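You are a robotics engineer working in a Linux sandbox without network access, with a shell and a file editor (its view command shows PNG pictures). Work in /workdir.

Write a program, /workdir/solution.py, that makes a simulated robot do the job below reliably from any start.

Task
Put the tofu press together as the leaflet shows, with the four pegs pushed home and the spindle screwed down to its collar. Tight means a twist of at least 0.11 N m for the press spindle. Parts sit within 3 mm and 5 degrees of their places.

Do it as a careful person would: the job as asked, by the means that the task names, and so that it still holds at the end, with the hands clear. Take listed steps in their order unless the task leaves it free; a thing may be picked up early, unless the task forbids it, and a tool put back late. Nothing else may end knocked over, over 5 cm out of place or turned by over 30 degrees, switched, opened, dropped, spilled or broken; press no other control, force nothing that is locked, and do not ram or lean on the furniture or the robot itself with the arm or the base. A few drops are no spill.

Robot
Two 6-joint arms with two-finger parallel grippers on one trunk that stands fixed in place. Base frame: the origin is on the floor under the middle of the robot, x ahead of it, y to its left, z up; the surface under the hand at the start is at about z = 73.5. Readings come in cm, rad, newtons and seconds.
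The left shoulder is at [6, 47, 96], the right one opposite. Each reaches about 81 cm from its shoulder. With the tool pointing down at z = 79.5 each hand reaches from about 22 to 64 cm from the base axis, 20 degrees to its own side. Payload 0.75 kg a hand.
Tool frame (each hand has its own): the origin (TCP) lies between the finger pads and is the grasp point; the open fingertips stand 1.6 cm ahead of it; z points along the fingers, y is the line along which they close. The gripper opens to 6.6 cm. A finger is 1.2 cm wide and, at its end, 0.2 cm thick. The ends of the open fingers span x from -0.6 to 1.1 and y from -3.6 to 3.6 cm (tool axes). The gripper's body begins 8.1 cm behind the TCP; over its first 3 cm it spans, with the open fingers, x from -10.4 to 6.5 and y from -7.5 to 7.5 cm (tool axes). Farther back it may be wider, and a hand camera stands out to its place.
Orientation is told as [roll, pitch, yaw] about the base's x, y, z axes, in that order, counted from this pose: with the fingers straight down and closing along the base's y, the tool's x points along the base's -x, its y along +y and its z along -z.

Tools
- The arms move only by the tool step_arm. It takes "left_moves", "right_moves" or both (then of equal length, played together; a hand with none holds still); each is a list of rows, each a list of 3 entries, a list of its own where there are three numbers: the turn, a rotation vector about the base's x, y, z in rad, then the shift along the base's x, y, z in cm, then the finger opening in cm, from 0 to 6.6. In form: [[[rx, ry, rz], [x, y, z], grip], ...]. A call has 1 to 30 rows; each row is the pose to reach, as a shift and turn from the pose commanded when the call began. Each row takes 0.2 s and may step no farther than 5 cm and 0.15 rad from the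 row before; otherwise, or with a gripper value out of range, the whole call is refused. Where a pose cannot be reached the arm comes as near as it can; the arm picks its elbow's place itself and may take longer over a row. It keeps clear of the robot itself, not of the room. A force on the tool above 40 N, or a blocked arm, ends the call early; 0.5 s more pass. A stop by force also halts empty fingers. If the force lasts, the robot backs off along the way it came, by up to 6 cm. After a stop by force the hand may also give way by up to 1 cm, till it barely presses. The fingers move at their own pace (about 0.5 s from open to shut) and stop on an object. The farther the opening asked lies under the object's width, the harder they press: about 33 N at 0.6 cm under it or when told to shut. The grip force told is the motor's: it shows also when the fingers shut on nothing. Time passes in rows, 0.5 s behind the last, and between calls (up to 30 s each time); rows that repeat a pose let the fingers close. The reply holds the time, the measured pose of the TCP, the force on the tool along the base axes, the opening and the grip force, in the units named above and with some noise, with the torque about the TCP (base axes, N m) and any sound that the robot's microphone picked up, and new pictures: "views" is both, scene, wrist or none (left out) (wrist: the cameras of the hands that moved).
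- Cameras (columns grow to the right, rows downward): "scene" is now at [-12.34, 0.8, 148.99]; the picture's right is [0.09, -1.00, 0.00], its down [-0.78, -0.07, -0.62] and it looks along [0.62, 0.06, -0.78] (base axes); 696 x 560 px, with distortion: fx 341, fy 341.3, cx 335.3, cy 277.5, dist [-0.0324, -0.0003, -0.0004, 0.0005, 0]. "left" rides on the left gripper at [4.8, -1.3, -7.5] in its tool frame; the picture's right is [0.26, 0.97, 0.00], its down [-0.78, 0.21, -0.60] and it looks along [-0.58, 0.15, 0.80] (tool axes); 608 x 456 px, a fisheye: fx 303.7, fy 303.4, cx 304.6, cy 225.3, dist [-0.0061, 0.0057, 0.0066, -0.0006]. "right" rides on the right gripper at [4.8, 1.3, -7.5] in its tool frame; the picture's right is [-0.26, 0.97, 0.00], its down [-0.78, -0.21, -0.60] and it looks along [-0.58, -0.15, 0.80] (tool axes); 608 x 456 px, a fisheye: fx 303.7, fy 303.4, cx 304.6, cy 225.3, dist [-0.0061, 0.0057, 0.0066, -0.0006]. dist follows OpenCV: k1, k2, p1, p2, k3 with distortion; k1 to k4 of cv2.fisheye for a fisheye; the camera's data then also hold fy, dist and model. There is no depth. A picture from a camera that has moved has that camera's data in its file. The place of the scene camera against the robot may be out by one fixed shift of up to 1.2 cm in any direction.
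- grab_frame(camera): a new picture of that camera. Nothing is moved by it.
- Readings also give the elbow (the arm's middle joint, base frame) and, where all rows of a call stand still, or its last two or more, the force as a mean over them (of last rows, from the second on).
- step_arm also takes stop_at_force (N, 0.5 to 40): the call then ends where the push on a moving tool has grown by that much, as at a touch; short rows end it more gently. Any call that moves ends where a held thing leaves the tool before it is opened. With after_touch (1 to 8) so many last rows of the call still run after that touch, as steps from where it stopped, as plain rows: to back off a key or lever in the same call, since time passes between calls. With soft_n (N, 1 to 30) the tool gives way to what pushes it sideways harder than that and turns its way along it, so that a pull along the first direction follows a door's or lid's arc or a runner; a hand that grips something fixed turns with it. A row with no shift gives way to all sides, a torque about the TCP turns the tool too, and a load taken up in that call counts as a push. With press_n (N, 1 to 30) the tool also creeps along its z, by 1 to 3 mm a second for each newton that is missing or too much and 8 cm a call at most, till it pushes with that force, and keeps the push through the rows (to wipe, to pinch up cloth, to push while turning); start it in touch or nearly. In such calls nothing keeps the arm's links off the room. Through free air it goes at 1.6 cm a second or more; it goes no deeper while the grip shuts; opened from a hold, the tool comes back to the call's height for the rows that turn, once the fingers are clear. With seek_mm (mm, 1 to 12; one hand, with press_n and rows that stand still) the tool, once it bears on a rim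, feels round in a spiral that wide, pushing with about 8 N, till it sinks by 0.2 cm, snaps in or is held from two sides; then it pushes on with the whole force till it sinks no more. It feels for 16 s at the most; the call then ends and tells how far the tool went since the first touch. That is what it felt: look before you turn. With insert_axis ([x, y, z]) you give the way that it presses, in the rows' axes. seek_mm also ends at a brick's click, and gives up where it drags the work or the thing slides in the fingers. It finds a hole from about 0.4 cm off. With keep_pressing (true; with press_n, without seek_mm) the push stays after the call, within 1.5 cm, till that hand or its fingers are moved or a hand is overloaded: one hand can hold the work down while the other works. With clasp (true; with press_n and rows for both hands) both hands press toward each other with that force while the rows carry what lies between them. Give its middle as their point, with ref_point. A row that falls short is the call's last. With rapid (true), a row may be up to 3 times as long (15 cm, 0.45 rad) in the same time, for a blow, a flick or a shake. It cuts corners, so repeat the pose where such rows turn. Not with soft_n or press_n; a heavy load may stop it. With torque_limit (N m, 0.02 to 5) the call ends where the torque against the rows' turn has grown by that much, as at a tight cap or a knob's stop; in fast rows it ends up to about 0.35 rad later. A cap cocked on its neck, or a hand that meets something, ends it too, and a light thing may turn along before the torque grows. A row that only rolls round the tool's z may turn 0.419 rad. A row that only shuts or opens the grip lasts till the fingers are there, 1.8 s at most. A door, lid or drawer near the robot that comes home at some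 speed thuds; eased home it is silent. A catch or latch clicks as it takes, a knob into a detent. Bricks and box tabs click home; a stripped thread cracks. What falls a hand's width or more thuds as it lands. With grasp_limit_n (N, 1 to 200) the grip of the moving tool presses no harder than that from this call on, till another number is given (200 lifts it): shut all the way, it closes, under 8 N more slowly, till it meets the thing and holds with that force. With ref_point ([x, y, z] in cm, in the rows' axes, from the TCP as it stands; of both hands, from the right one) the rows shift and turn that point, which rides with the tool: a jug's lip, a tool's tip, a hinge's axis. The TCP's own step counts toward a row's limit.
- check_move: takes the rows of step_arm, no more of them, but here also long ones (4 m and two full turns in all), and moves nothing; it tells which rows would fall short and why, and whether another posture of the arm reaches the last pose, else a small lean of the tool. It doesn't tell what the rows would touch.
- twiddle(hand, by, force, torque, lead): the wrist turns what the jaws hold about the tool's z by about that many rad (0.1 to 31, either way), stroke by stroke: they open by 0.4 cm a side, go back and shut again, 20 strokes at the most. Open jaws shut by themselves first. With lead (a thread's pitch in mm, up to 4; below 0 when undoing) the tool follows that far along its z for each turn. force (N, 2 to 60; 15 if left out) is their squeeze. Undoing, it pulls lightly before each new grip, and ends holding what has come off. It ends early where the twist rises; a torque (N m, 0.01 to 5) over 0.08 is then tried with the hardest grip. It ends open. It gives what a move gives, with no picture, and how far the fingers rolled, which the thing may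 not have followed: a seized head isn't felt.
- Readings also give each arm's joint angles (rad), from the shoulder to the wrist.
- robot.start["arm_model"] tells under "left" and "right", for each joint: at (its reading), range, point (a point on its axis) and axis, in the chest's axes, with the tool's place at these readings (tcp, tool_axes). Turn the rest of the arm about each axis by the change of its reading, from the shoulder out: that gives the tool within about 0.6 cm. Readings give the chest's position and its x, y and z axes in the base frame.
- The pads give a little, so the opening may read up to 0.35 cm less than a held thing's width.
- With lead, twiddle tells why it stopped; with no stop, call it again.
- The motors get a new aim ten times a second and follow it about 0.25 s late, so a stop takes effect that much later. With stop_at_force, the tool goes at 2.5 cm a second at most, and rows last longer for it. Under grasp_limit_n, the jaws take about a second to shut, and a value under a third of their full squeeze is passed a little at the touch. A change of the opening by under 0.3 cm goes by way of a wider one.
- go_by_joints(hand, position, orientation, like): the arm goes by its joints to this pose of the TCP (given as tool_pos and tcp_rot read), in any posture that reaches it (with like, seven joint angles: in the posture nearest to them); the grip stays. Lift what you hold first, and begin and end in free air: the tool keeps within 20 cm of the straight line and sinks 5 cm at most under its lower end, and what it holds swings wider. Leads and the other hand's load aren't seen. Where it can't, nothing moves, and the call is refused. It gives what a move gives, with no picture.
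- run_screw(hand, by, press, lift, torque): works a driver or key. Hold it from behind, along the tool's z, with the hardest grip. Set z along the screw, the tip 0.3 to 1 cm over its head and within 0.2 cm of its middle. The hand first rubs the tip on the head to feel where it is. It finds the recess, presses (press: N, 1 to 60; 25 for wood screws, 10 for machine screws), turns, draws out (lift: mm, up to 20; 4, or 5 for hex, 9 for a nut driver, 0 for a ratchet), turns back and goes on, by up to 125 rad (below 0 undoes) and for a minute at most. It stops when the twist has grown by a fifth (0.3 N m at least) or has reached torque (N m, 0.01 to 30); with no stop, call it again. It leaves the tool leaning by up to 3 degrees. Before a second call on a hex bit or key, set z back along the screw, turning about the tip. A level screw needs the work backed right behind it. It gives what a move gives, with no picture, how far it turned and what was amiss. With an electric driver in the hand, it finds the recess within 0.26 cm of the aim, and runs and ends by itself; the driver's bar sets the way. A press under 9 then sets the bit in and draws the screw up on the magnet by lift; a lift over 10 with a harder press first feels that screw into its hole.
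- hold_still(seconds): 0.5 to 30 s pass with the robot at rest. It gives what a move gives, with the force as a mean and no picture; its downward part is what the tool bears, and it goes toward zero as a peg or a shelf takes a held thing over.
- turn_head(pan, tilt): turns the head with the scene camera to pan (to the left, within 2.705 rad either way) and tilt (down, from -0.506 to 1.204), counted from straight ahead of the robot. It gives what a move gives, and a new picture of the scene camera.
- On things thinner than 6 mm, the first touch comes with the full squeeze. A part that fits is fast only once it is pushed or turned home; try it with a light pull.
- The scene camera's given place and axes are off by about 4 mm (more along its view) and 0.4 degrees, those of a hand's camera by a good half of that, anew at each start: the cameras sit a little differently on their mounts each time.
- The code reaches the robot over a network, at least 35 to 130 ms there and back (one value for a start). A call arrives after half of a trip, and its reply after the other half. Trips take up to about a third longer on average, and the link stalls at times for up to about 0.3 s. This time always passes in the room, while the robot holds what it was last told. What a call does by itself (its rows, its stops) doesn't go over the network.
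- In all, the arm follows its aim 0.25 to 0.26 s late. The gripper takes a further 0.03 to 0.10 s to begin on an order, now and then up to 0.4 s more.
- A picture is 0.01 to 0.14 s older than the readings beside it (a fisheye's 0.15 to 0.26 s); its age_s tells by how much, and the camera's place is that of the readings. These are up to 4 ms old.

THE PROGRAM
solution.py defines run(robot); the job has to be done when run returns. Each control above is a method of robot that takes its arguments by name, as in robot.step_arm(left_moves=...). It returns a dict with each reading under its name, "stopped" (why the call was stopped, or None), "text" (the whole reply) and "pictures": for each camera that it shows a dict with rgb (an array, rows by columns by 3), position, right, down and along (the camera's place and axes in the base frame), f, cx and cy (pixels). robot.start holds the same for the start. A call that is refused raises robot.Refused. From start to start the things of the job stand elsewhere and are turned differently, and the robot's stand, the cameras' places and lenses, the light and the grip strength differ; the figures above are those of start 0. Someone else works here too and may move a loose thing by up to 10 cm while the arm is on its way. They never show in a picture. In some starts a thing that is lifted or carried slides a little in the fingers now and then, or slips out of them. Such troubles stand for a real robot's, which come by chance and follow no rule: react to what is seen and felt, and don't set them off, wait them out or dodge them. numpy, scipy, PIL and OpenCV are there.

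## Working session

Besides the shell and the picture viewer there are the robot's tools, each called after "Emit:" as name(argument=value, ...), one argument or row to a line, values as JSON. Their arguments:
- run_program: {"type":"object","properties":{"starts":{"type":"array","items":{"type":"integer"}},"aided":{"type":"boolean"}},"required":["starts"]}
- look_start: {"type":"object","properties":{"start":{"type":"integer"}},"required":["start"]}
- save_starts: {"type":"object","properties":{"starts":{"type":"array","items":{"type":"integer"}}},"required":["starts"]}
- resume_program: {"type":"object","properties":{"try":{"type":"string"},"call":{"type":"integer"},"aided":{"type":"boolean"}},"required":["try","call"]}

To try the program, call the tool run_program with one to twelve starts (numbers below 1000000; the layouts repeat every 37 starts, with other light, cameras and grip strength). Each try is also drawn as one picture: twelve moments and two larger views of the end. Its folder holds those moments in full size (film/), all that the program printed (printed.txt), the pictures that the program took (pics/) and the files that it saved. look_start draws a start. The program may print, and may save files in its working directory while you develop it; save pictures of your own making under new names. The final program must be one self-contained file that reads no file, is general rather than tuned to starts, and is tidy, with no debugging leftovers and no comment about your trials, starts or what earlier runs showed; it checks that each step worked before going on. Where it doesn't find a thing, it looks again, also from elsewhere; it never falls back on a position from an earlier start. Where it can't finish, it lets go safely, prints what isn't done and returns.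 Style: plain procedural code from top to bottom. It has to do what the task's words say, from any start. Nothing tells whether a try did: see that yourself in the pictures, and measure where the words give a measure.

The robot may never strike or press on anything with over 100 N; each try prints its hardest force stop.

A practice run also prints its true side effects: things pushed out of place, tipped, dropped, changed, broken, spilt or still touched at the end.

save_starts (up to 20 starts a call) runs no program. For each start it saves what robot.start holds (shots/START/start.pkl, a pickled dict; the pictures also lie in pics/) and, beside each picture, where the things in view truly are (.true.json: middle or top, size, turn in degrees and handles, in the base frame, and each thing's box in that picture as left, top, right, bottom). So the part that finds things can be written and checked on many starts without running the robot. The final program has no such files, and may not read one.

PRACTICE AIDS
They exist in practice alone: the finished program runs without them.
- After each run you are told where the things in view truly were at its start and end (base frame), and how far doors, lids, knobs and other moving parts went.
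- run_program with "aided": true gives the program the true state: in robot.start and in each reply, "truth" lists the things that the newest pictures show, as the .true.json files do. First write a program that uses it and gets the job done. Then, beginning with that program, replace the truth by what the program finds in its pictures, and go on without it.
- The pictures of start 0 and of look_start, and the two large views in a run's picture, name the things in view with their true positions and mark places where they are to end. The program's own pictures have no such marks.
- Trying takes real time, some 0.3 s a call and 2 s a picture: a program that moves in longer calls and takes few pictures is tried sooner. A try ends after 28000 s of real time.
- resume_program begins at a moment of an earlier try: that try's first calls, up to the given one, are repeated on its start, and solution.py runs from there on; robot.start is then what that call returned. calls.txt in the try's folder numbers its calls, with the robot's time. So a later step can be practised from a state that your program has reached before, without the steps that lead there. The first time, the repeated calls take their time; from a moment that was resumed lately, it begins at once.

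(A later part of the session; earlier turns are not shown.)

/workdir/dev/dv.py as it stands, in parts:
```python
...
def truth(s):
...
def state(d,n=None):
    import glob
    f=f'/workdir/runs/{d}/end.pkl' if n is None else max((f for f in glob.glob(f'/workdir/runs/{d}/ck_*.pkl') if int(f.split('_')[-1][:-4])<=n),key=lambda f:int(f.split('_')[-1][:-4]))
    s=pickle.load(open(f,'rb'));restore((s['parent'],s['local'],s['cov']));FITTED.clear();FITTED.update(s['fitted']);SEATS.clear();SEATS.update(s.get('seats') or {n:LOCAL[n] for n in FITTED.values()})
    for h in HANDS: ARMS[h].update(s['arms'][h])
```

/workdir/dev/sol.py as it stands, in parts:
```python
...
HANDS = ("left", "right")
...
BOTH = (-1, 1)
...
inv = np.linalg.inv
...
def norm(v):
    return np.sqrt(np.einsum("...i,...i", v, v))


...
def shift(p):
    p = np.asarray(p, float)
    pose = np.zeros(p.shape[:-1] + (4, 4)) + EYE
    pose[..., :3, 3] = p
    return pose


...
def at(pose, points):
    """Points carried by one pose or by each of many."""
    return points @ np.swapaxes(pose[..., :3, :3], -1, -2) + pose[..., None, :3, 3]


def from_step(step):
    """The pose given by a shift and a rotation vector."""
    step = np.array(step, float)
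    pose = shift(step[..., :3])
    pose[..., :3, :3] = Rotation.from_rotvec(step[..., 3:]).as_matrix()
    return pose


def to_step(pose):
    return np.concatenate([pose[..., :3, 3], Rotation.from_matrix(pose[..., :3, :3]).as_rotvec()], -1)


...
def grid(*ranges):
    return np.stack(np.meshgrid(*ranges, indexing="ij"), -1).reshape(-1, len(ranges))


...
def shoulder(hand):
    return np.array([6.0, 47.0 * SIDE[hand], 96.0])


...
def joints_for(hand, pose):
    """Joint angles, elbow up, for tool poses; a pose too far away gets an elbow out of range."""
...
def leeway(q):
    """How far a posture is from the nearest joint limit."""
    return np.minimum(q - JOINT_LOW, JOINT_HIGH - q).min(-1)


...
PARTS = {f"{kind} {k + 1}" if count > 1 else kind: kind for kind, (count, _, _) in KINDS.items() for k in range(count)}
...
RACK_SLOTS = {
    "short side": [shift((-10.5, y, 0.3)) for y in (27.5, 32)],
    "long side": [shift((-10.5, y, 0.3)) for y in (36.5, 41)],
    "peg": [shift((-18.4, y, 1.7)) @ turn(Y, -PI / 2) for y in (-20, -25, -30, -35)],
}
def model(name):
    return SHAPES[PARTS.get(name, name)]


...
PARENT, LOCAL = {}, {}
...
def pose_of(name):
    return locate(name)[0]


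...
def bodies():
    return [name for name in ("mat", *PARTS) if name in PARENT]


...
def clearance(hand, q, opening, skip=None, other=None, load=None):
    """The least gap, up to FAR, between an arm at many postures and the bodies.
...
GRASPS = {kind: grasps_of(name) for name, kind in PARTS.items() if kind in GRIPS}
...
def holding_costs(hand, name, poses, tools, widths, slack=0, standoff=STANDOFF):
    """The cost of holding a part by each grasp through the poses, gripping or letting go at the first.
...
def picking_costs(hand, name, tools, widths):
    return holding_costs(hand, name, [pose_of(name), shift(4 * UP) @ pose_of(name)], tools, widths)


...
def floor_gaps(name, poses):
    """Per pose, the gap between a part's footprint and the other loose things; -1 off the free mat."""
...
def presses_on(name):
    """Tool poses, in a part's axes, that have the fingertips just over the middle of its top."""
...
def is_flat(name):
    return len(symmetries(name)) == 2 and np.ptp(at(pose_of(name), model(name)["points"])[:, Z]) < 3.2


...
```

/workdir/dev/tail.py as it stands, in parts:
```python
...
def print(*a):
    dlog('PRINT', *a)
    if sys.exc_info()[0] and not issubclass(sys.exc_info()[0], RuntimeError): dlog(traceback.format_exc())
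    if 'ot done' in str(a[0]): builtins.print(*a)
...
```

```bash
cd /workdir; cat src/10_math.py src/20_models.py src/30_state.py
```

```text
"""Put the tofu press together in the order of its leaflet.

Every part, both hands and the three cameras are nodes of one pose estimate. Pictures correct
it by matching the edges of solid models, and each grasp, handover and insertion is planned
from it and then checked against new pictures. Lengths are in cm, angles in rad, and poses are
4 x 4 matrices.
"""
import cv2
import numpy as np
from scipy.sparse.csgraph import dijkstra
from scipy.spatial.transform import Rotation

HANDS = ("left", "right")
OTHER = {"left": "right", "right": "left"}
SIDE = {"left": 1, "right": -1}
BOTH = (-1, 1)
X, Y, Z = 0, 1, 2
PI = np.pi
EYE = np.eye(4)
UP = np.array([0.0, 0.0, 1.0])
TABLE_HEIGHT = 73.5
RANDOM = np.random.default_rng(0)
inv = np.linalg.inv


# ---------------------------------------------------------------- poses

def norm(v):
    return np.sqrt(np.einsum("...i,...i", v, v))


def unit(v):
    return v / (norm(v)[..., None] + 1e-12)


def shift(p):
    p = np.asarray(p, float)
    pose = np.zeros(p.shape[:-1] + (4, 4)) + EYE
    pose[..., :3, 3] = p
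    return pose


def turn(axis, angle):
    pose = np.zeros(np.shape(angle) + (4, 4)) + EYE
    i, j = (axis + 1) % 3, (axis + 2) % 3
    pose[..., i, i] = pose[..., j, j] = np.cos(angle)
    pose[..., j, i] = np.sin(angle)
    pose[..., i, j] = -np.sin(angle)
    return pose


def turns(count):
    """Evenly spaced turns about z."""
    return turn(Z, np.arange(count) * 2 * PI / count)


def at(pose, points):
    """Points carried by one pose or by each of many."""
    return points @ np.swapaxes(pose[..., :3, :3], -1, -2) + pose[..., None, :3, 3]


def from_step(step):
    """The pose given by a shift and a rotation vector."""
    step = np.array(step, float)
    pose = shift(step[..., :3])
    pose[..., :3, :3] = Rotation.from_rotvec(step[..., 3:]).as_matrix()
    return pose


def to_step(pose):
    return np.concatenate([pose[..., :3, 3], Rotation.from_matrix(pose[..., :3, :3]).as_rotvec()], -1)


def adjoint(pose):
    """Maps a small step in a pose's own axes to the same step in its parent's axes."""
    axes, out = pose[:3, :3], np.zeros((6, 6))
    out[:3, :3] = out[3:, 3:] = axes
    out[:3, 3:] = np.cross(pose[:3, 3], axes.T).T
    return out


def grid(*ranges):
    return np.stack(np.meshgrid(*ranges, indexing="ij"), -1).reshape(-1, len(ranges))


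# ---------------------------------------------------------------- the arms

JOINT_AXES = (Z, Y, Y, Z, Y, Z)
UPPER_ARM, FOREARM, WRIST_TO_TCP = (6.0, 0.0, 30.0), 30.0, 19.97
JOINT_LOW = np.array([-2.0, -1.2, 0.42, -2.8, 0.22, -2.9])
JOINT_HIGH = np.array([2.0, 1.22, 2.7, 2.8, 2.12, 2.9])
JOINT_STOPS = np.array([3.05, 1.22, 3.1, 3.05, 2.19, 3.05])
PAD, FINGERTIP = (0.3, 0.0, 0.6), (0.42, 0.0, 1.57)


def shoulder(hand):
    return np.array([6.0, 47.0 * SIDE[hand], 96.0])


def arm_frames(hand, q):
    """The poses of the six joints and of the tool."""
    none = (0, 0, 0)
    pose, frames = shift(shoulder(hand)), []
    for k, link in enumerate((none, none, UPPER_ARM, (0, 0, FOREARM), none, none)):
        pose = pose @ shift(link) @ turn(JOINT_AXES[k], q[..., k])
        frames.append(pose)
    return frames + [pose @ shift((0, 0, WRIST_TO_TCP))]


def tool_pose(hand, q):
    return arm_frames(hand, q)[-1]


def joints_for(hand, pose):
    """Joint angles, elbow up, for tool poses; a pose too far away gets an elbow out of range."""
    wrist = pose[..., :3, 3] - WRIST_TO_TCP * pose[..., :3, 2] - shoulder(hand)
    upper, crank = np.hypot(UPPER_ARM[X], UPPER_ARM[Z]), np.arctan2(UPPER_ARM[X], UPPER_ARM[Z])
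    bend = np.arccos(np.clip((norm(wrist) ** 2 - upper ** 2 - FOREARM ** 2) / (2 * upper * FOREARM), -1, 1))
    lean = np.arctan2(norm(wrist[..., :2]), wrist[..., Z])
    lean = lean - np.arctan2(FOREARM * np.sin(bend), upper + FOREARM * np.cos(bend))
    waist = np.arctan2(wrist[..., Y], wrist[..., X])
    rest = turn(Y, -lean - bend) @ turn(Z, -waist) @ pose
    return np.stack([waist, lean - crank, bend + crank, np.arctan2(rest[..., 1, 2], rest[..., 0, 2]),
                     np.arccos(np.clip(rest[..., 2, 2], -1, 1)), np.arctan2(rest[..., 2, 1], -rest[..., 2, 0])], -1)


def leeway(q):
    """How far a posture is from the nearest joint limit."""
    return np.minimum(q - JOINT_LOW, JOINT_HIGH - q).min(-1)


def finger_balls():
    """Balls (x, y, z, radius) that fill the finger whose pad lies in the plane y = 0."""
    balls = []
    for z in (1.45, 1.1, 0.7, 0.2, -0.4, -1.1, -1.9, -2.9, -4.0, -5.4):
        inner, outer = max(0, -0.13 * z), min(0.92 - 0.43 * z, 2.9)
        radius = (outer - inner) / 2
        back, front = min(-0.5, -0.62 + 0.35 * z) + 0.6 * radius, 1.27 - 0.24 * z - 0.6 * radius
        balls += [(x, inner + radius, z, radius) for x in np.linspace(back, front, 4)]
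    return np.array(balls + [(x, 1.9, -7.2, 1.6) for x in (-1.4, 1.4)])


def body_balls(hand):
    """Balls that fill the gripper's rail, motor, bracket and camera."""
    rail = [(x, y, -9.6, 2.0) for x in (-1.2, 1.2) for y in np.linspace(-6.2, 6.2, 6)]
    motor = [(-1.0, 0, -13.0, 3.8), (-0.5, 0, -16.5, 3.8)]
    bracket = [(-5.5, 0, -12.5, 2.0)] + [(x, y, -12.2, 2.8) for x in (-8.0, -9.6) for y in (-0.8, 0.8)]
    return np.array(rail + motor + bracket + [(5.3, -1.4 * SIDE[hand], -8.3, 1.8)])


FINGER_BALLS = finger_balls()
HAND_BALLS = {hand: np.vstack([FINGER_BALLS, FINGER_BALLS * [1, -1, 1, 1], body_balls(hand)]) for hand in HANDS}


def hand_balls(hand, opening):
    """Centres, in the tool's axes, and radii of the hand's balls at one or many openings."""
    balls = HAND_BALLS[hand]
    jaw = np.sign(balls[:, :3]) * [0, 0.5, 0] * (np.arange(len(balls)) < 2 * len(FINGER_BALLS))[:, None]
    return balls[:, :3] + np.multiply.outer(opening, jaw), balls[:, 3]


def arm_balls(hand, q, opening):
    """Centres and radii of balls that fill the arm and the hand at one or many postures."""
    frames, (centres, radii) = arm_frames(hand, q), hand_balls(hand, opening)
    upper, fore = np.linspace((0, 0, 16), (3, 0, 30), 3), np.linspace((0, 0, 0), (0, 0, FOREARM), 9)
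    centres = np.concatenate([at(frames[1], upper), at(frames[2], fore), at(frames[6], centres)], -2)
    return centres, np.r_[[5.5] * len(upper), [4.5] * len(fore), radii]


# ---------------------------------------------------------------- solid models

UNKNOWN, BLUE, WHITE, PALE, RED, DARK = range(6)
# Per material: log red/blue, log red/green, and log brightness against the mat's.
COLOURS = np.array([[0, 0, 0], [-0.5, -0.24, 0], [0, 0, 0.3], [0.4, 0.14, 0.2], [0.61, 0.3, -0.4], [0.3, 0.21, -0.5]])

PLATE, SOCKET_X, SOCKET_TOP, SLAT_X, LONG_Y, SHORT_X = 2.0, 11.54, 5.6, 3.11, 5.07, 6.54
SHOULDER_Z, LOWER_HOLE, UPPER_HOLE, BEAM_TOP = 13.0, 2.03, 15.75, 2.2
PEG_SHANK, PEG_LENGTH = 4.6, 6.8
THREAD_Z, COLLAR_Z, KNOB_Z, KNOB_TOP, KNOB_FLATS, KNOB_WIDTH = 3.05, 5.1, 6.6, 8.45, 3.88, 4.3


def box(x, y, low, high, length, width, material, rotation=EYE):
    half = np.array([length, width, high - low]) / 2
    return shift((x, y, (low + high) / 2)) @ rotation, half, False, material


def post(x, y, low, high, radius, material):
    return shift((x, y, (low + high) / 2)), np.array([radius, radius, (high - low) / 2]), True, material


def ring(centre, radius, rotation=EYE):
    """Points and directions along the rim of a hole."""
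    rim = shift(centre) @ rotation @ turns(max(8, int(22 * radius))) @ shift((radius, 0, 0))
    return rim[:, :3, 3], rim[:, :3, Y]


def material_at(solids, points):
    found = np.full(len(points), -1)
    for frame, half, is_round, material in solids:
        u = np.abs(at(inv(frame), points)) / half
        found[(u.max(1) <= 1) & (norm(u[:, :2]) * is_round <= 1)] = material
    return found


def solid_edges(half, is_round):
    """Points on a solid's edges, with the edges' directions and the normals of both faces."""
    edges, axes = [], np.eye(3)
    if is_round:
        for end in BOTH:
            points, along = ring((0, 0, end * half[Z]), half[X])
            edges.append((points, along, unit(points * [1, 1, 0]), unit(points * [0, 0, 1])))
    else:
        for k, a, b in grid(range(3), BOTH, BOTH):
            one, two = a * axes[k - 1], b * axes[k - 2]
            count = int(np.clip(half[k] / 0.17, 1, 24))
            points = (np.linspace(-1, 1, 2 * count + 1)[1::2, None] * axes[k] + one + two) * half
            edges.append(np.broadcast_arrays(points, axes[k], one, two))
    return [np.vstack(column) for column in zip(*edges)]


def shape(solids, rings=(), scenery=()):
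    """A model: its solids, its outer edges, and points that fill it. Scenery gives no edges."""
    edges = list(rings)
    for frame, half, is_round, material in solids:
        points, along, one, two = solid_edges(half, is_round)
        beside = [material_at(solids, at(frame, points + 0.01 * way)) for way in (one + two, one - two, two - one)]
        outer = (np.array(beside) != material).all(0)
        edges.append((at(frame, points[outer]), along[outer] @ frame[:3, :3].T))
    points, along = (np.vstack(column) for column in zip(*edges))
    cloud = RANDOM.uniform(points.min(0), points.max(0), (3000, 3))
    cloud = cloud[material_at(solids, cloud) >= 0][:240]
    frames, half, is_round, material = (np.array(column) for column in zip(*solids, *scenery))
    return dict(frames=frames, half=half, round=is_round, material=material, points=points, along=along,
                cloud=cloud, cloud_material=material_at(solids, cloud))


def mat_shape():
    """The work mat, from the middle of its top, with the fixtures on and around it."""
    scenery = [box(7.5, -8.5, -5, -1.2, 75, 130, PALE), box(-5.5, -62.5, -1.2, 6.5, 41, 29, UNKNOWN),
               box(17.0, 22.5, -1.8, 28, 0.5, 42, UNKNOWN, turn(Y, 0.48)), box(37, -53, -1.2, 9, 18, 28, UNKNOWN)]
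    scenery += [box(0, 59, -1.2, 70, 120, 2, UNKNOWN)]
    fixtures = [box(-24.47, -27.5, 0, 1.4, 0.6, 17.6, WHITE), box(-20.35, -27.5, 0, 1.8, 0.6, 16.8, WHITE)]
    fixtures += [box(x, 34.25, 0, 1.8, 0.8, 16.6, WHITE) for x in (-13.5, -7.5)]
    fixtures += [box(1, y, 0, 1.8, 3.78, 4.78, WHITE) for y in (-22, -29.5)]
    fixtures += [post(1, -38.5, 0, 1.8, 1.28, WHITE), post(-11.5, -38.5, 0, 1.3, 1.16, WHITE)]
    return shape([box(0, 0, -1.2, 0, 56, 90, BLUE)] + fixtures[4:], scenery=scenery + fixtures[:4])


def bed_shape():
    solids, rings = [box(0, 0, 0, PLATE, 28, 16, PALE)], []
    for a, b in grid(BOTH, BOTH):
        solids += [box(a * SOCKET_X + b * 1.945, 0, PLATE, SOCKET_TOP, 0.77, 3.68, RED),
                   box(a * SOCKET_X, b * 1.45, PLATE, SOCKET_TOP, 3.12, 0.78, RED),
                   box(0, a * LONG_Y + b * 0.82, PLATE, PLATE + 0.67, 9, 0.35, RED),
                   box(a * 8.92, b * LONG_Y, PLATE, PLATE + 0.67, 0.35, 1.56, RED),
                   post(a * SLAT_X, b * 2.2, PLATE, PLATE + 1.02, 0.39, RED)]
        rings.append(ring((a * SOCKET_X, b * 1.84, PLATE + LOWER_HOLE), 0.45, turn(X, PI / 2)))
    return shape(solids, rings)


def upright_shape():
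    return shape([box(0, 0, 0, SHOULDER_Z, 3, 2, RED), box(0, 0, SHOULDER_Z, 17.6, 1.8, 2, RED)],
                 [ring((0, y, z), 0.45, turn(X, PI / 2)) for y in BOTH for z in (LOWER_HOLE, UPPER_HOLE)])


def beam_shape():
    solids, end = [box(0, 0, 0, BEAM_TOP, 2 * SOCKET_X - 1.95, 3.6, RED)], 14 - SOCKET_X - 0.975
    solids += [box(a * (14 - end / 2), 0, 0, BEAM_TOP, end, 3.6, RED) for a in BOTH]
    solids += [box(a * SOCKET_X, b * 1.4325, 0, BEAM_TOP, 1.95, 0.735, RED) for a in BOTH for b in BOTH]
    return shape(solids, [ring((0, 0, z), 0.97) for z in (0, BEAM_TOP)])


def slat_shape():
    drains = [ring((x, y, 1.6), 0.18) for x in (-1.4, 1.4) for y in (-3, -1.5, 0, 1.5, 3)]
    return shape([box(0, 0, 0, 1.6, 4.6, 7.8, PALE)], drains + [ring((0, y, 1.6), 0.455) for y in (-2.2, 2.2)])


def side_shape(length, notch, notch_low):
    """A side of the mould, with two notches through its upper or its lower half."""
    end = length / 2 - notch - 0.61
    return shape([box(0, 0, 3 - notch_low, 6 - notch_low, length, 1.1, PALE),
                  box(0, 0, notch_low, notch_low + 3, 2 * notch - 1.22, 1.1, PALE)]
                 + [box(a * (length - end) / 2, 0, notch_low, notch_low + 3, end, 1.1, PALE) for a in BOTH])


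def spindle_shape():
    knob = [box(0, 0, KNOB_Z, KNOB_TOP, KNOB_FLATS / 3 ** 0.5, KNOB_FLATS, RED, third) for third in turns(3)]
    return shape([post(0, 0, 0, THREAD_Z, 0.75, RED), post(0, 0, THREAD_Z, COLLAR_Z, 0.85, RED),
                  post(0, 0, COLLAR_Z, KNOB_Z, 1.31, RED)] + knob)


SHAPES = {
    "mat": mat_shape(), "bed": bed_shape(), "upright": upright_shape(), "beam": beam_shape(), "slat": slat_shape(),
    "long side": side_shape(17.2, SHORT_X, 3), "short side": side_shape(14.2, LONG_Y, 0), "spindle": spindle_shape(),
    "lid": shape([box(0, 0, 0, 1.1, 11.6, 8.6, PALE), box(0, 0, 1.1, 5.2, 6, 2.8, RED)], [ring((0, 0, 5.2), 0.67)]),
    "block": shape([post(0, 0, 0, 1, 0.59, RED), post(0, 0, 1, 3.7, 1.8, RED), post(0, 0, 3.7, 4, 1.5, RED)]),
    "peg": shape([post(0, 0, 0, 0.5, 0.32, DARK), post(0, 0, 0.5, PEG_SHANK, 0.4, DARK),
                  post(0, 0, PEG_SHANK, PEG_LENGTH, 0.8, DARK)]),
}
# Per kind of part, largest first: how many there are, how many turns about z leave it the same,
# and the turns by which it can rest on a flat surface, the usual one first.
ON_FACE = [turn(X, PI / 2)]
KINDS = {
    "bed": (1, 2, [EYE]),
    "beam": (1, 2, [EYE] + ON_FACE),
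    "long side": (2, 2, [EYE, turn(X, PI)] + ON_FACE),
    "short side": (2, 2, [EYE, turn(X, PI)] + ON_FACE),
    "lid": (1, 2, [EYE, turn(X, 2.19)]),
    "upright": (2, 2, [EYE, turn(Y, PI / 2)] + ON_FACE),
    "slat": (2, 2, [EYE, turn(Y, PI / 2)] + ON_FACE),
    "spindle": (1, 24, [EYE, turn(X, PI), turn(X, 1.39)]),
    "block": (1, 24, [EYE, turn(X, PI), turn(X, 0.69)] + ON_FACE),
    "peg": (4, 24, [turn(X, 1.48)]),
}
PARTS = {f"{kind} {k + 1}" if count > 1 else kind: kind for kind, (count, _, _) in KINDS.items() for k in range(count)}
REVERSIBLE = ("slat", "beam")  # these look the same upside down
# Where the racks on the mat hold their parts.
RACK_SLOTS = {
    "short side": [shift((-10.5, y, 0.3)) for y in (27.5, 32)],
    "long side": [shift((-10.5, y, 0.3)) for y in (36.5, 41)],
    "peg": [shift((-18.4, y, 1.7)) @ turn(Y, -PI / 2) for y in (-20, -25, -30, -35)],
}


def model(name):
    return SHAPES[PARTS.get(name, name)]


def symmetries(name):
    return turns(KINDS[PARTS[name]][1])


# ---------------------------------------------------------------- the pose estimate

# A node has a pose in its parent's axes and six slots in the covariance. A hand hangs on its
# arm's joint readings plus their unknown offsets; its own pose is the small error left over.
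NAMES = [hand + end for hand in HANDS for end in (" joints", "", " camera")] + ["scene camera", "mat", *PARTS]
SLOTS = {name: slice(6 * k, 6 * k + 6) for k, name in enumerate(NAMES)}
SIZE = 6 * len(NAMES)
COVARIANCE = np.zeros((SIZE, SIZE))
PARENT, LOCAL = {}, {}
FITTED, SEATS = {}, {}  # the part of each finished job, and each such part's seat in the bed's axes
LOST = {}  # where each part that has gone missing was last
ARMS = {hand: {} for hand in HANDS}
WANDER = np.array([0.12, 0.12, 0.12, 0.0035, 0.0035, 0.0035])
SLIP = np.array([0.1, 0.01, 0.1, 0.003, 0.03, 0.003])
JOLT = np.array([0.1, 0.1, 0.1, 0.02, 0.02, 0.02])


def locate(name):
    """A node's pose in the base frame, and how that pose moves with the estimate's slots."""
    slope = np.zeros((6, SIZE))
    if name is None:
        return EYE, slope
    if name.endswith("joints"):
        hand = name.split()[0]
        frames = arm_frames(hand, ARMS[hand]["read"] + LOCAL[name])
        axes = np.array([frame[:3, axis] for frame, axis in zip(frames, JOINT_AXES)])
        slope[:, SLOTS[name]] = np.hstack([np.cross([frame[:3, 3] for frame in frames[:6]], axes), axes]).T
        return frames[6], slope
    pose, slope = locate(PARENT[name])
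    pose = pose @ LOCAL[name]
    slope[:, SLOTS[name]] = adjoint(pose)
    return pose, slope


def pose_of(name):
    return locate(name)[0]


def relative(name, base):
    """A node's pose in another's axes, and how it moves in its own axes with the slots."""
    (pose, slope), (base_pose, base_slope) = locate(name), locate(base)
    return inv(base_pose) @ pose, adjoint(inv(pose)) @ (slope - base_slope)


def posture(hand):
    return joints_for(hand, pose_of(hand))


def bodies():
    return [name for name in ("mat", *PARTS) if name in PARENT]


def unknown_parts():
    return [name for name in PARTS if name not in PARENT]


def held_by(hand):
    return next((name for name in PARTS if PARENT.get(name) == hand), None)


def nudge(step):
    for name in PARENT:
        part = step[SLOTS[name]]
        if part.any():
            LOCAL[name] = LOCAL[name] + part if name.endswith("joints") else LOCAL[name] @ from_step(part)


def loosen(name, spread, frame=None):
    """Add uncertainty to a node, along and about the axes of a frame (its own by default)."""
    carry = np.eye(6) if frame is None else adjoint(inv(pose_of(name)) @ frame)
    COVARIANCE[SLOTS[name], SLOTS[name]] += (carry * np.square(spread)) @ carry.T


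def put(name, parent, pose, spread):
    """Start a node afresh at a pose in the base frame, uncertain along the base's axes."""
    PARENT[name], LOCAL[name] = parent, inv(pose_of(parent)) @ pose
    COVARIANCE[SLOTS[name]] = COVARIANCE[:, SLOTS[name]] = 0
    loosen(name, spread, shift(pose[:3, 3]))


def attach(name, parent):
    """Let a part ride on another node from now on."""
    change = np.eye(SIZE)
    LOCAL[name], change[SLOTS[name]] = relative(name, parent)
    PARENT[name] = parent
    COVARIANCE[:] = change @ COVARIANCE @ change.T


def lose(name):
    LOST[name] = pose_of(name)[:3, 3]
    del PARENT[name]


def constrain(name, base, expected, spread):
    """Take in that a node is at an expected pose in another's axes, within a spread."""
    pose, slope = relative(name, base)
    gain = COVARIANCE @ slope.T @ inv(slope @ COVARIANCE @ slope.T + np.diag(np.square(spread)))
    nudge(gain @ to_step(inv(pose) @ expected))
    COVARIANCE[:] -= gain @ slope @ COVARIANCE


def wander(hand, amount):
    """Forget part of what is known of a hand's leftover error, as its arm has moved."""
    keep = np.exp(-amount)
    LOCAL[hand] = from_step(keep * to_step(LOCAL[hand]))
    COVARIANCE[SLOTS[hand]] *= keep
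    COVARIANCE[:, SLOTS[hand]] *= keep
    loosen(hand, WANDER * np.sqrt(1 - keep ** 2))


def may_slip(hand, amount):
    """Allow for a hand's load having slid or turned between the pads."""
    if held_by(hand):
        loosen(held_by(hand), amount * SLIP, pose_of(hand) @ shift(PAD))


def remember():
    return dict(PARENT), dict(LOCAL), COVARIANCE.copy()


def restore(state):
    PARENT.clear()
    PARENT.update(state[0])
    LOCAL.update(state[1])
    COVARIANCE[:] = state[2]


def read_joints(reply, hand):
    roll, pitch, yaw = reply[hand + "_tcp_rot"]
    pose = shift(reply[hand + "_tool_pos"]) @ turn(Z, yaw) @ turn(Y, pitch) @ turn(X, roll) @ turn(Y, PI)
    return joints_for(hand, pose)


def stated_pose(picture):
    pose = shift(picture["position"])
    pose[:3, :3] = np.transpose([picture["right"], picture["down"], picture["along"]])
    return from_step(to_step(pose))


def begin_estimate(start):
    for table in (PARENT, FITTED, SEATS, LOST):
        table.clear()
    COVARIANCE[:] = 0
    for hand in HANDS:
        joints, read = hand + " joints", read_joints(start, hand)
        ARMS[hand].update(read=read, width=start[hand + "_grip_width"])
        PARENT[joints], LOCAL[joints] = None, np.zeros(6)
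        COVARIANCE[SLOTS[joints], SLOTS[joints]] = np.diag(np.square([0.025, 0.015, 0.015, 0.05, 0.03, 0.04]))
        put(hand, joints, tool_pose(hand, read), WANDER)
        put(hand + " camera", hand, stated_pose(start["pictures"][hand]), [0.25] * 3 + [0.005] * 3)
```

```bash
cd /workdir/dev; nproc; timeout 500 python stub.py 4; cat > t8.py <<'E'
from dv import *
for s in range(37):
    tr=truth(s);o=[]
    for n,T in tr.items():
        if n=='mat' or PARTS[n] in RACK_SLOTS: continue
        r=min(norm((T[:3,3]-shoulder(h))[:2]) for h in HANDS)
        if r>66: o.append(f'{n}:{r:.1f}({T[0,3]:.0f},{T[1,3]:.0f})')
    print(s,tr['mat'][:2,3],*o)
E
python t8.py
```

```text
2
room: the bed is out of reach
slat 2: the slat is out of reach
slat 2: the slat is out of reach
slat 2: the slat is out of reach
lower left peg: the left arm finds no clear way
right slat: the slat is out of reach
right slat: the slat is out of reach
right slat: the slat is out of reach
right slat: the slat is out of reach
right slat: the slat is out of reach
right slat: the slat is out of reach
right slat: the slat is out of reach
right slat: the slat is out of reach
4 cpu164 t469 p169 L9[down lid [42. 32.]][slide bed l [-10.   0.] -0.0](!1.1 e0.67)R80[down upright 2 [ 79. -40.]]R0[down slat 1 [ 61. -37.]](!1.6 e0.72)R60[down spindle [ 72. -34.]]R59[down upright 2 [ 54. -22.]] upr:R69>69!1.2 upr:R30>30 peg:R15L38>30 peg:R0L48>31 sla:R30L71>49 sla:R30[down spindle [ 64. -32.]]R30[down block [ 47. -39.]]FAIL
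rss MB 209.32
0 [56.5  2.5] upright 2:67.0(67,-20)
1 [56.5  2.5] slat 1:68.3(65,-12)
2 [56.5  2.5]
3 [56.5  7.5] block:67.9(64,-11)
4 [66.5  2.5] bed:68.4(58,2) slat 2:71.9(74,-25) upright 2:76.9(70,-5)
5 [56.5  2.5] slat 1:70.1(67,-12)
6 [56.5  2.5]
7 [56.5  2.5] slat 1:67.9(65,-14)
8 [56.5  2.5] upright 1:66.6(67,-21)
9 [56.5  2.5] slat 2:67.1(64,-14)
10 [56.5 12.5] slat 1:70.3(63,6) slat 2:68.2(65,-14)
11 [56.1  3. ] upright 1:71.5(62,-2)
12 [56.5  2.5] slat 1:67.7(63,-10)
13 [56.5  2.5] upright 1:70.8(62,3)
14 [56.5 12.5]
15 [56.5  2.5] upright 1:70.9(62,-3)
16 [56.5  2.5] slat 1:69.4(62,-6)
17 [56.5  2.5] upright 1:71.0(64,-5)
18 [61.5  7.5] slat 2:70.2(70,-18) upright 2:70.8(67,-12)
19 [61.5  2.5] block:70.9(65,-8)
20 [56.5  2.5]
21 [56.5  2.5]
22 [56.5  2.5] upright 2:66.5(62,-12)
23 [56.5  2.5] slat 1:68.6(67,-16)
24 [56.5  2.5]
25 [56.5  7.5] slat 1:68.6(61,-6)
26 [61.5  2.5] slat 1:66.2(71,-35) upright 1:69.5(64,-9) block:67.0(70,-26)
27 [56.5  7.5]
28 [56.75  3.3 ] upright 1:70.8(60,2) block:67.3(62,-9)
29 [56.5  2.5]
30 [56.5  2.5] slat 2:70.4(62,-5)
31 [56.5  2.5] upright 2:67.9(63,-10)
32 [56.5  2.5]
33 [56.5  2.5] lid:71.5(64,-6)
34 [56.5  2.5] upright 2:66.5(63,-13)
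35 [56.3  3.8]
36 [61.5  7.5] upright 2:70.7(68,-12)
```

```bash
cd /workdir; cat src/60_motion.py src/65_look.py
```

```text
# ---------------------------------------------------------------- moving

# A joint stands off its command by a sag, plus a band of friction against the way it last moved.
# Sag and drag are per unit of the weight's turning load on the joint.
SAG = np.array([0, -7.5, -7.7, -30, -21, 0]) / 1000
BAND = np.array([4.6, 4.0, 4.0, 3.4, 3.4, 6.0]) / 1000
DRAG = np.array([0, 3.4, 3.9, 0, 0, 0]) / 1000
STRIDE = 1.1


def lead(hand, q, way=0):
    """How far the command has to lie beyond a posture that the joints come to in given ways."""
    frames = arm_frames(hand, q)
    masses = np.array([frames[2][:3, 3], frames[4][:3, 3], (frames[6] @ shift((-1, 0, -11)))[:3, 3]])
    borne = [(0.5, 0.5, 1)] * 2 + [(0, 0.5, 1)] * 4
    load = np.array([np.cross(weights @ (masses - frame[:3, 3]), frame[:3, axis])[Z] / 30
                     for frame, axis, weights in zip(frames, JOINT_AXES, borne)])
    return SAG * load + (BAND + DRAG * np.abs(load)) * way


def begin_arms():
    for hand, arm in ARMS.items():
        arm.update(command=arm["read"] + lead(hand, arm["read"]), grip=WIDE)


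def take_readings(reply):
    """Bring the estimate up to a reply's readings, and notice a part that has left a hand."""
    for hand, arm in ARMS.items():
        read = read_joints(reply, hand)
        wander(hand, 1.5 * norm((read - arm["read"]) * JOINT_PACE))
        arm.update(read=read, width=reply[hand + "_grip_width"])
    for hand, arm in ARMS.items():
        name = held_by(hand)
        if name and arm["width"] < max(0.2, arm["holding"] - 1.6):
            attach(name, "bed")
            if name not in SEATS:
                lose(name)
            raise RuntimeError(f"the {PARTS[name]} has slipped out of the {hand} hand")


def rows_for(hand, commands):
    """The rows of one call through joint commands."""
    start, poses = tool_pose(hand, ARMS[hand]["command"]), tool_pose(hand, commands)
    turned = Rotation.from_matrix(poses[:, :3, :3] @ start[:3, :3].T).as_rotvec()
    return [[a, b, float(ARMS[hand]["grip"])] for a, b in zip(turned.tolist(), (poses - start)[:, :3, 3].tolist())]


def row_count(hand, start, end, stride, swing):
    """How many rows a straight move of the joints takes at a stride in cm and a swing in rad."""
    poses = tool_pose(hand, np.linspace(start, end, 9))
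    steps = to_step(inv(poses[:-1]) @ poses[1:])
    return int(8 * max(norm(steps[:, :3]).max() / stride, norm(steps[:, 3:]).max() / swing)) + 1


def send(robot, hand, commands, **options):
    """One call that takes a hand through joint commands; tells why it was stopped, if it was."""
    reply = robot.step_arm(**{hand + "_moves": rows_for(hand, commands)}, **options)
    read = read_joints(reply, hand)
    cut_short = reply["stopped"] or "out of reach" in reply["text"]
    ARMS[hand]["command"] = read + lead(hand, read) if cut_short else commands[-1]
    if reply["stopped"]:
        ARMS[OTHER[hand]]["command"] = read_joints(reply, OTHER[hand])
    take_readings(reply)
    return reply["stopped"]


def follow(robot, hand, path, learning=0.8, **options):
    """Move an arm through postures, a row each, leading every joint by its sag and its friction.

    In free air a share of what it misses by goes to correct where its command is taken to be.
    A move that may touch learns nothing, and tells whether it was stopped.
    """
    arm = ARMS[hand]
    last, way, aims = arm["read"], np.zeros(6), []
    for wanted in np.array(path) - posture(hand) + arm["read"]:
        moves = np.abs(wanted - last) > 0.0012
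        way, last = np.where(moves, np.sign(wanted - last), way), np.where(moves, wanted, last)
        aims.append(np.clip(wanted + lead(hand, wanted, way), JOINT_LOW - 0.12, JOINT_STOPS))
    while aims:
        commands = [arm["command"]]
        while aims and len(commands) <= 30:
            count = row_count(hand, commands[-1], aims[0], 4.7, 0.14)
            commands.append(aims.pop(0) if count == 1 else commands[-1] + (aims[0] - commands[-1]) / count)
        stopped = send(robot, hand, np.array(commands[1:]), **options)
        if stopped and learning:
            raise RuntimeError(f"the {hand} arm was stopped: {stopped}")
        if stopped:
            return True
    missed = arm["command"] - arm["read"] - lead(hand, arm["read"], way)
    arm["command"] = arm["command"] - learning * np.abs(way) * missed / max(1, np.abs(missed).max() / 0.06)
    return False


def glide(robot, hand, tool, stride=1.2, learning=0.5):
    """Move the tool straight to a pose."""
    start = pose_of(hand)
    step = to_step(inv(start) @ tool)
    count = int(max(norm(step[:3]), 10 * norm(step[3:])) / stride) + 1
    path = joints_for(hand, start @ from_step(np.outer(np.arange(1, count + 1) / count, step)))
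    if leeway(path).min() < -0.1:
        raise RuntimeError(f"the {hand} arm cannot reach")
    return follow(robot, hand, path, learning)


def run_up(hand, tool, heading, pivot):
    """Postures two strides and one stride before a pose, at it, and one stride on along a heading.

    The tool tips a little about the pivot on the way, so that the elbow keeps sliding.
    """
    wrist = tool[:3, 3] - WRIST_TO_TCP * tool[:3, Z]
    outward = unit(wrist - shoulder(hand))
    lever, stretch = np.cross(wrist - pivot, outward), heading @ outward
    least = 0.3 * min(1, joints_for(hand, tool)[2] - 0.2)
    tipping = lever / (lever @ lever + 60) * (0 if stretch > least else min(0, -least - 0.5 * stretch))
    strides = from_step(np.outer((-1, 0, 1), np.r_[STRIDE * heading, tipping]))
    before, there, beyond = joints_for(hand, shift(pivot) @ strides @ shift(-pivot) @ tool)
    if leeway(there) < -0.1:
        raise RuntimeError(f"the {hand} arm cannot reach")
    step = np.copysign(np.maximum(np.abs(there - before), 0.005), there - before)
    return np.array([there - 2 * step, there - step, there, beyond])


def settle(robot, hand, tool, heading, within, points=(PAD,), attempts=4):
    """Come to a pose, by the same run-up every time, until given points of the tool are read to be there."""
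    wanted = at(tool, np.array(points))
    path = run_up(hand, tool, heading, wanted.mean(0))[[0, 0, 1, 2]]
    for attempt, learning in enumerate((0.7, 0.6, 0.4, 0.3)[:attempts]):
        follow(robot, hand, path, learning)
        if off_line(at(pose_of(hand), np.array(points)) - wanted, heading) < within * (1 + attempt / 6):
            break


def off_line(errors, heading):
    """The largest of some errors, with their parts along a heading counting a third."""
    return norm(errors - np.outer(errors @ heading, heading) * 2 / 3).max()


def rest(robot, hand, rows=1):
    return send(robot, hand, np.tile(ARMS[hand]["command"], (rows, 1)))


def set_grip(robot, hand, opening):
    ARMS[hand]["grip"] = opening
    if rest(robot, hand, 2):
        rest(robot, hand, 2)


def get_clear(robot, hand, ways):
    """Draw a hand and its load straight away from what is near, along the freest of the given ways."""
    distances = np.arange(0, 12.1, 0.5)
    tools = shift(np.multiply.outer(distances, ways)) @ pose_of(hand)
    q = joints_for(hand, tools)
    gaps = np.minimum(2, room(hand, q, ARMS[hand]["width"]))
    merit = gaps + np.cumsum(np.minimum(gaps - gaps[0].clip(max=0), 0) - 9 * (leeway(q) < -0.07), 0)
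    k, way = np.unravel_index(np.argmax(merit - 0.03 * distances[:, None]), merit.shape)
    if k:
        glide(robot, hand, tools[k, way], learning=0)


def parking(hand):
    return np.array([-0.25 * SIDE[hand], -0.5, 1.7, 0, 1.7, 0])


def travel(robot, hand, goal, opening=WIDE):
    """Take an arm to a posture by a clear route, sending the other away if it is in the way."""
    arm, other = ARMS[hand], OTHER[hand]
    if norm(goal - posture(hand)) < 0.01 and (held_by(hand) or arm["grip"] == opening):
        return
    size = arm["width"] if held_by(hand) else max(opening, arm["width"])
    crowded = not held_by(other) and room(hand, goal, size) < min(1.5, room(hand, goal, size, []))
    nodes = None if crowded else route(hand, goal, size)
    if nodes is None and not held_by(other) and norm(goal - parking(hand)) > 0:
        travel(robot, other, parking(other))
    for _ in range(2):
        nodes = route(hand, goal, size) if nodes is None else nodes
    if nodes is None:
        raise RuntimeError(f"the {hand} arm finds no clear way")
    path = [nodes[0]]
    for node in nodes[1:]:
        path += list(np.linspace(path[-1], node, row_count(hand, path[-1], node, 3.9, 0.125) + 1)[1:])
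    if not held_by(hand):
        arm["grip"] = opening
    may_slip(hand, 1)
    follow(robot, hand, [0.65 * path[0] + 0.35 * path[1], *path[1:-1], 0.3 * path[-2] + 0.7 * path[-1], path[-1]])


# ---------------------------------------------------------------- looking

def is_seen(quality, name):
    return name in quality and quality[name][0] > 10 and quality[name][1] > 0.5


def slipped_poses(name, widely):
    """Poses to which a held part may have sunk or swung between the pads."""
    pad = pose_of(PARENT[name]) @ shift(PAD)
    sinking = np.r_[unit(-pad[Z, :3] * [1, 0, 1]), 0, 0, 0]
    steps = [np.outer(np.arange(-0.8, 3, 0.4), sinking), np.outer((-0.2, -0.12, -0.06, 0.06, 0.12, 0.2), np.eye(6)[4])]
    if widely:
        steps += [np.outer(RANDOM.uniform(0, 2.5, 60), sinking) + RANDOM.normal(size=(60, 6)) * SLIP * [2, 1, 2, 1, 8, 1],
                  RANDOM.normal(size=(60, 6)) * SLIP * [7, 5, 7, 5, 8, 5]]
    return pad @ from_step(np.vstack(steps)) @ inv(pad) @ pose_of(name)


def regain(name, pictures):
    """Find a part again that may not be where it was thought to be; True if it is found."""
    pose, parent, slides = pose_of(name), PARENT[name], np.arange(-1.6, 1.7, 0.4)
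    if parent in HANDS:
        may_slip(parent, 2)
        present = fit_from(pictures, name, [pose])
        return fit_from(pictures, name, [pose_of(name), *slipped_poses(name, present < 0.5)]) > 0.45
    spread, starts = RESTING, [pose]
    if name == "bed":
        spread, starts = RESTING * [1, 1, 0, 0, 0, 0.4], [pose, *pose @ shift(grid([0], slides, [0]))]
    elif parent == "bed":
        spread, starts = 3 * JOLT, [pose, *pose @ shift(grid([0], [0], slides * 0.7))]
        starts += [pose_of("bed") @ SEATS[name]] if name in SEATS else []
    loosen(name, spread, shift(pose[:3, 3]))
    if fit_from(pictures, name, [*starts, *jiggle(np.tile(pose, (8, 1, 1)), spread)]) > 0.49:
        return True
    return parent == "mat" and find(name, pictures, name != "bed") and is_seen(fit(pictures, [name]), name)


def look(robot, cameras=HANDS, doubted=None):
    """Take pictures and correct the estimate by them; returns them and how well each body matched."""
    rest(robot, "left")
    pictures = [prepare(robot.grab_frame(camera=camera)["pictures"][camera], camera) for camera in cameras]
    for hand in HANDS:
        wander(hand, 0.03)
        may_slip(hand, 0.15)
    for name in bodies()[1:]:
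        loosen(name, JOLT / 12 * (FLAT if name == "bed" else 1))
    before = remember()
    quality = fit(pictures, bodies())
    # The bed comes first, as it carries other parts along.
    for names in (bodies()[1:2], bodies()[2:]):
        changed = False
        for name in names:
            if quality[name][0] > 20 and (name == doubted or not is_seen(quality, name)):
                fitted = remember()
                if name == "bed":
                    restore(before)
                if regain(name, pictures):
                    before[1][name], changed = LOCAL[name], True
                    before[2][SLOTS[name], SLOTS[name]] += np.diag(np.square(JOLT * (3 * FLAT if name == "bed" else 2)))
                else:
                    restore(fitted)
        if changed:
            restore(before)
            quality = fit(pictures, bodies())
    return [pin(picture) for picture in pictures], quality


def look_at(robot, hand, points, distance, across=None):
    """Bring a free hand's camera to where it looks down on some points."""
    q = plan_view(hand, [points], [distance, 1.2 * distance], (0.1, 0.35, 0.6, 0.85), [], across)
    if q is not None:
        travel(robot, hand, q)


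def survey(robot, variety=0):
    """Look the whole mat over, from above and with both hands, and find the parts that are not known.

    The place where a part has gone missing is also looked at from two sides. Variety shifts the viewpoints.
    """
    for hand in HANDS:
        travel(robot, hand, parking(hand))
    pictures, patch = look(robot, ["scene"])[0], grid(np.linspace(-14, 14, 8), np.linspace(-18, 18, 10), [2])
    for hand, x, y in (("left", -10, 25), ("right", -14, -30), ("right", 8, -24), ("left", -4, 0)):
        middle = (x, y, 0) + min(variety, 3) * RANDOM.uniform(-3, 3, 3) * [1, 1, 0]
        look_at(robot, hand, at(pose_of("mat"), middle + patch), 36)
        pictures += look(robot, [hand])[0]
    for spot in [np.r_[LOST[name][:2], pose_of("mat")[Z, 3]] for name in unknown_parts() if name in LOST]:
        hand, lines = "left" if spot[Y] > 0 else "right", [UP, UP]
        for _ in range(2):
            look_at(robot, hand, spot + 0.6 * patch, 25, lines)
            pictures += look(robot, [hand])[0]
            lines += 2 * [spot - pose_of(hand + " camera")[:3, 3]]
    find_missing(pictures)


def get_bearings(robot):
    """Find the mat and the large parts with the scene camera, and both hands by those."""
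    for hand in HANDS:
        start = posture(hand)
        above = start - [0, 0.2, 0, 0, 0, 0]
        follow(robot, hand, [above, parking(hand)])
    for pan, tilt in ((0, 0.85), (0.15, 0.75), (-0.15, 0.95)):
        reply = robot.turn_head(pan=pan, tilt=tilt)
        take_readings(reply)
        for name in bodies():
            del PARENT[name]
        put("scene camera", None, stated_pose(reply["pictures"]["scene"]), [0.7] * 3 + [0.008] * 3)
        picture = prepare(reply["pictures"]["scene"], "scene")
        if find_mat(picture):
            for name in sorted(PARTS, reverse=True):
                find_in_rack(name, [picture])
            if find("bed", [picture]):
                break
    else:
        raise RuntimeError("the bed is not to be seen")
    for name in ("beam", "lid"):
        find(name, [picture])
    fit([picture], bodies())
    for hand in HANDS:
        look_at(robot, hand, at(pose_of("bed"), model("bed")["points"][::4]) + (0, 8 * SIDE[hand], 0), 42)
        rest(robot, hand)
        find_hand(hand, prepare(robot.grab_frame(camera=hand)["pictures"][hand], hand))
```

```bash
cd /workdir/dev; cat > t9.py <<'E'
from dv import *
state('017_start226',102)
name='slat 1'
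print(pose_of(name),np.degrees(to_step(pose_of(name))[5]),{n:pose_of(n)[:2,3].round() for n in bodies()})
start, resting, dragged = pose_of(name), LOCAL[name], True
print('flat',is_flat(name),floor_gaps(name,start[None]))
tools=presses_on(name)
centre = inv(start) @ shift(at(start, model(name)["cloud"]).mean(0))
offsets = np.unique(np.outer(BOTH, (0, 1, 2, 3.5, 5, 7, 10, 14, 18)))
moves = grid(offsets, offsets, [0], [0], [0], np.unique(np.outer(BOTH, (0, 0.1, 0.2, 0.45, 0.7))))
moves = moves[norm(moves[:, :2]) >= dragged * np.maximum(5, 15 * np.abs(moves[:, 5]))];print(len(moves))
moves = moves[floor_gaps(name, start @ centre @ from_step(moves) @ inv(centre)) > 0.4];print(len(moves))
k=0
for move in sorted(moves[moves.any(1)], key=lambda move: norm(move * [1, 1, 0, 0, 0, 15])):
    k+=1
    steps = centre @ from_step(np.outer(np.linspace(0, 1, 16), move)) @ inv(centre)
    if floor_gaps(name, start @ steps[4::3]).min() > 0.3:
        c=[]
        for s in steps[[15,12]]:
            LOCAL[name]=resting@s;c.append(picking_costs('right', name, *GRASPS['slat'][:2]).min());LOCAL[name]=resting
        if c[0]<np.inf: print(k,move[[0,1,5]],c,holding_costs('right', name, start @ steps[::5], tools, 0).min())
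E
time python t9.py | head -80
```

```text
[[  0.545  -0.839   0.003  75.298]
 [  0.839   0.545   0.003 -24.625]
 [ -0.004   0.001   1.     74.759]
 [  0.      0.      0.      1.   ]] 56.996279892249454 {'mat': array([67.,  3.]), 'bed': array([50.,  4.]), 'beam': array([57., 23.]), 'long side 1': array([57., 44.]), 'long side 2': array([57., 39.]), 'short side 1': array([57., 35.]), 'short side 2': array([57., 30.]), 'lid': array([43., 33.]), 'upright 1': array([ 47., -39.]), 'upright 2': array([ 54., -30.]), 'slat 1': array([ 75., -25.]), 'slat 2': array([ 60., -28.]), 'spindle': array([ 72., -11.]), 'block': array([ 63., -18.]), 'peg 1': array([ 49., -32.]), 'peg 2': array([ 49., -27.]), 'peg 3': array([ 49., -22.]), 'peg 4': array([ 49., -17.])}
flat True [7.64]
1920
840
341 [  0.   -10.     0.45] [np.float64(0.993413721128943), np.float64(inf)] inf
441 [  0.  -14.    0.2] [np.float64(0.9568396621759829), np.float64(inf)] inf
488 [  3.5 -10.    0.7] [np.float64(1.1506763197199636), np.float64(inf)] inf
520 [  0.   -14.     0.45] [np.float64(0.7282773886457505), np.float64(1.1266085712886813)] inf
526 [  1.   -14.     0.45] [np.float64(0.860912964603525), np.float64(inf)] inf
537 [  2.   -14.     0.45] [np.float64(0.8946675977382229), np.float64(inf)] inf
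556 [  3.5  -14.     0.45] [np.float64(1.1511252295824583), np.float64(inf)] inf
622 [  0.  -14.    0.7] [np.float64(0.8169755789391555), np.float64(0.7486579384615377)] inf
628 [  1.  -14.    0.7] [np.float64(1.017186437070991), np.float64(1.0642105481338349)] inf
real	0m12.219s
user	0m11.860s
sys	0m0.232s
```

```bash
cd /workdir/dev; sed -i "s/state('017_start226',102)/state('017_start226',int(sys.argv[1]))/" t9.py; cat >> t9.py <<'E'
move=np.array([0,-14,0,0,0,.45]);steps = centre @ from_step(np.outer(np.linspace(0, 1, 16), move)) @ inv(centre)
for s in steps[::5]:
    q=joints_for('right',start@s@tools);ok=leeway(q)>.04
    c=clearance('right',q[ok],0.6,name);print(ok.sum(),(c>.04).sum(),c.max())
    T=(start@s@tools)[ok][c>.04];print(sorted(set(zip(np.degrees(np.arccos(-T[:,2,2])).round().astype(int).tolist(),np.degrees(np.arctan2(T[:,1,2],T[:,0,2])).round().astype(int).tolist()))))
E
time python t9.py 573 | tail -32
```

```text
[[  0.548  -0.837   0.002  75.299]
 [  0.837   0.548  -0.001 -24.645]
 [  0.      0.002   1.     74.444]
 [  0.      0.      0.      1.   ]] 56.789207537917754 {'mat': array([67.,  3.]), 'bed': array([50.,  4.]), 'beam': array([57., 23.]), 'long side 1': array([57., 44.]), 'long side 2': array([57., 39.]), 'short side 1': array([57., 35.]), 'short side 2': array([57., 30.]), 'lid': array([43., 33.]), 'upright 1': array([50., 16.]), 'upright 2': array([51., -7.]), 'slat 1': array([ 75., -25.]), 'slat 2': array([50.,  7.]), 'spindle': array([ 60., -27.]), 'block': array([ 63., -18.]), 'peg 1': array([54., -7.]), 'peg 2': array([ 49., -27.]), 'peg 3': array([ 49., -22.]), 'peg 4': array([52., 16.])}
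flat True [8.518]
1920
981
361 [  0.   -10.     0.45] [np.float64(0.7990016650209537), np.float64(inf)] inf
371 [  1.   -10.     0.45] [np.float64(0.7686410232788112), np.float64(inf)] inf
385 [  2.   -10.     0.45] [np.float64(0.9569144928999616), np.float64(inf)] inf
401 [  3.5  -10.     0.45] [np.float64(1.7038359713526021), np.float64(inf)] inf
443 [  0.  -14.    0.1] [np.float64(1.1575379385446278), np.float64(inf)] inf
451 [ -1.  -14.    0.1] [np.float64(0.9838918672609207), np.float64(inf)] inf
485 [  0.  -14.    0.2] [np.float64(0.7561634356526438), np.float64(inf)] inf
493 [ -1.  -14.    0.2] [np.float64(0.6649678060975909), np.float64(inf)] inf
497 [  1.  -14.    0.2] [np.float64(0.780077973154642), np.float64(inf)] inf
513 [  2.  -14.    0.2] [np.float64(0.9653657940795735), np.float64(inf)] inf
550 [  3.5 -10.    0.7] [np.float64(1.205201157230127), np.float64(2.6763262136278123)] inf
586 [  0.   -14.     0.45] [np.float64(0.7514421157546691), np.float64(0.7575368364892338)] inf
597 [  1.   -14.     0.45] [np.float64(0.8755236420133474), np.float64(0.7638905899728338)] inf
613 [  2.   -14.     0.45] [np.float64(0.9090431492367337), np.float64(0.937296351031252)] inf
637 [  3.5  -14.     0.45] [np.float64(1.1992897340631625), np.float64(1.2286600222662487)] inf
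715 [  0.  -14.    0.7] [np.float64(0.8544784028929021), np.float64(0.77689812616768)] inf
725 [  1.  -14.    0.7] [np.float64(1.0701119231718832), np.float64(1.100166175238947)] inf
14 7 1.9210438403916068
[(43, 10), (43, 20), (52, 0), (52, 30), (52, 40)]
25 14 2.1520528112948556
[(43, -1), (43, 9), (43, 19), (43, 29), (43, 39), (52, -11), (52, -1), (52, 29), (52, 39), (60, 29), (60, 39)]
36 22 2.1807172440544393
[(34, -3), (34, 7), (34, 17), (34, 27), (43, -13), (43, -3), (43, 7), (43, 17), (43, 27), (43, 37), (52, -23), (52, -13), (52, -3), (52, 27), (52, 37), (60, -13), (60, -3)]
43 22 2.1466711606449893
[(34, -14), (34, -4), (34, 6), (34, 16), (34, 26), (43, -24), (43, -14), (43, -4), (43, 6), (43, 16), (43, 26), (43, 36), (52, -24), (52, -14), (52, 26), (60, -24), (60, -14)]
real	0m12.660s
user	0m12.275s
sys	0m0.258s
```

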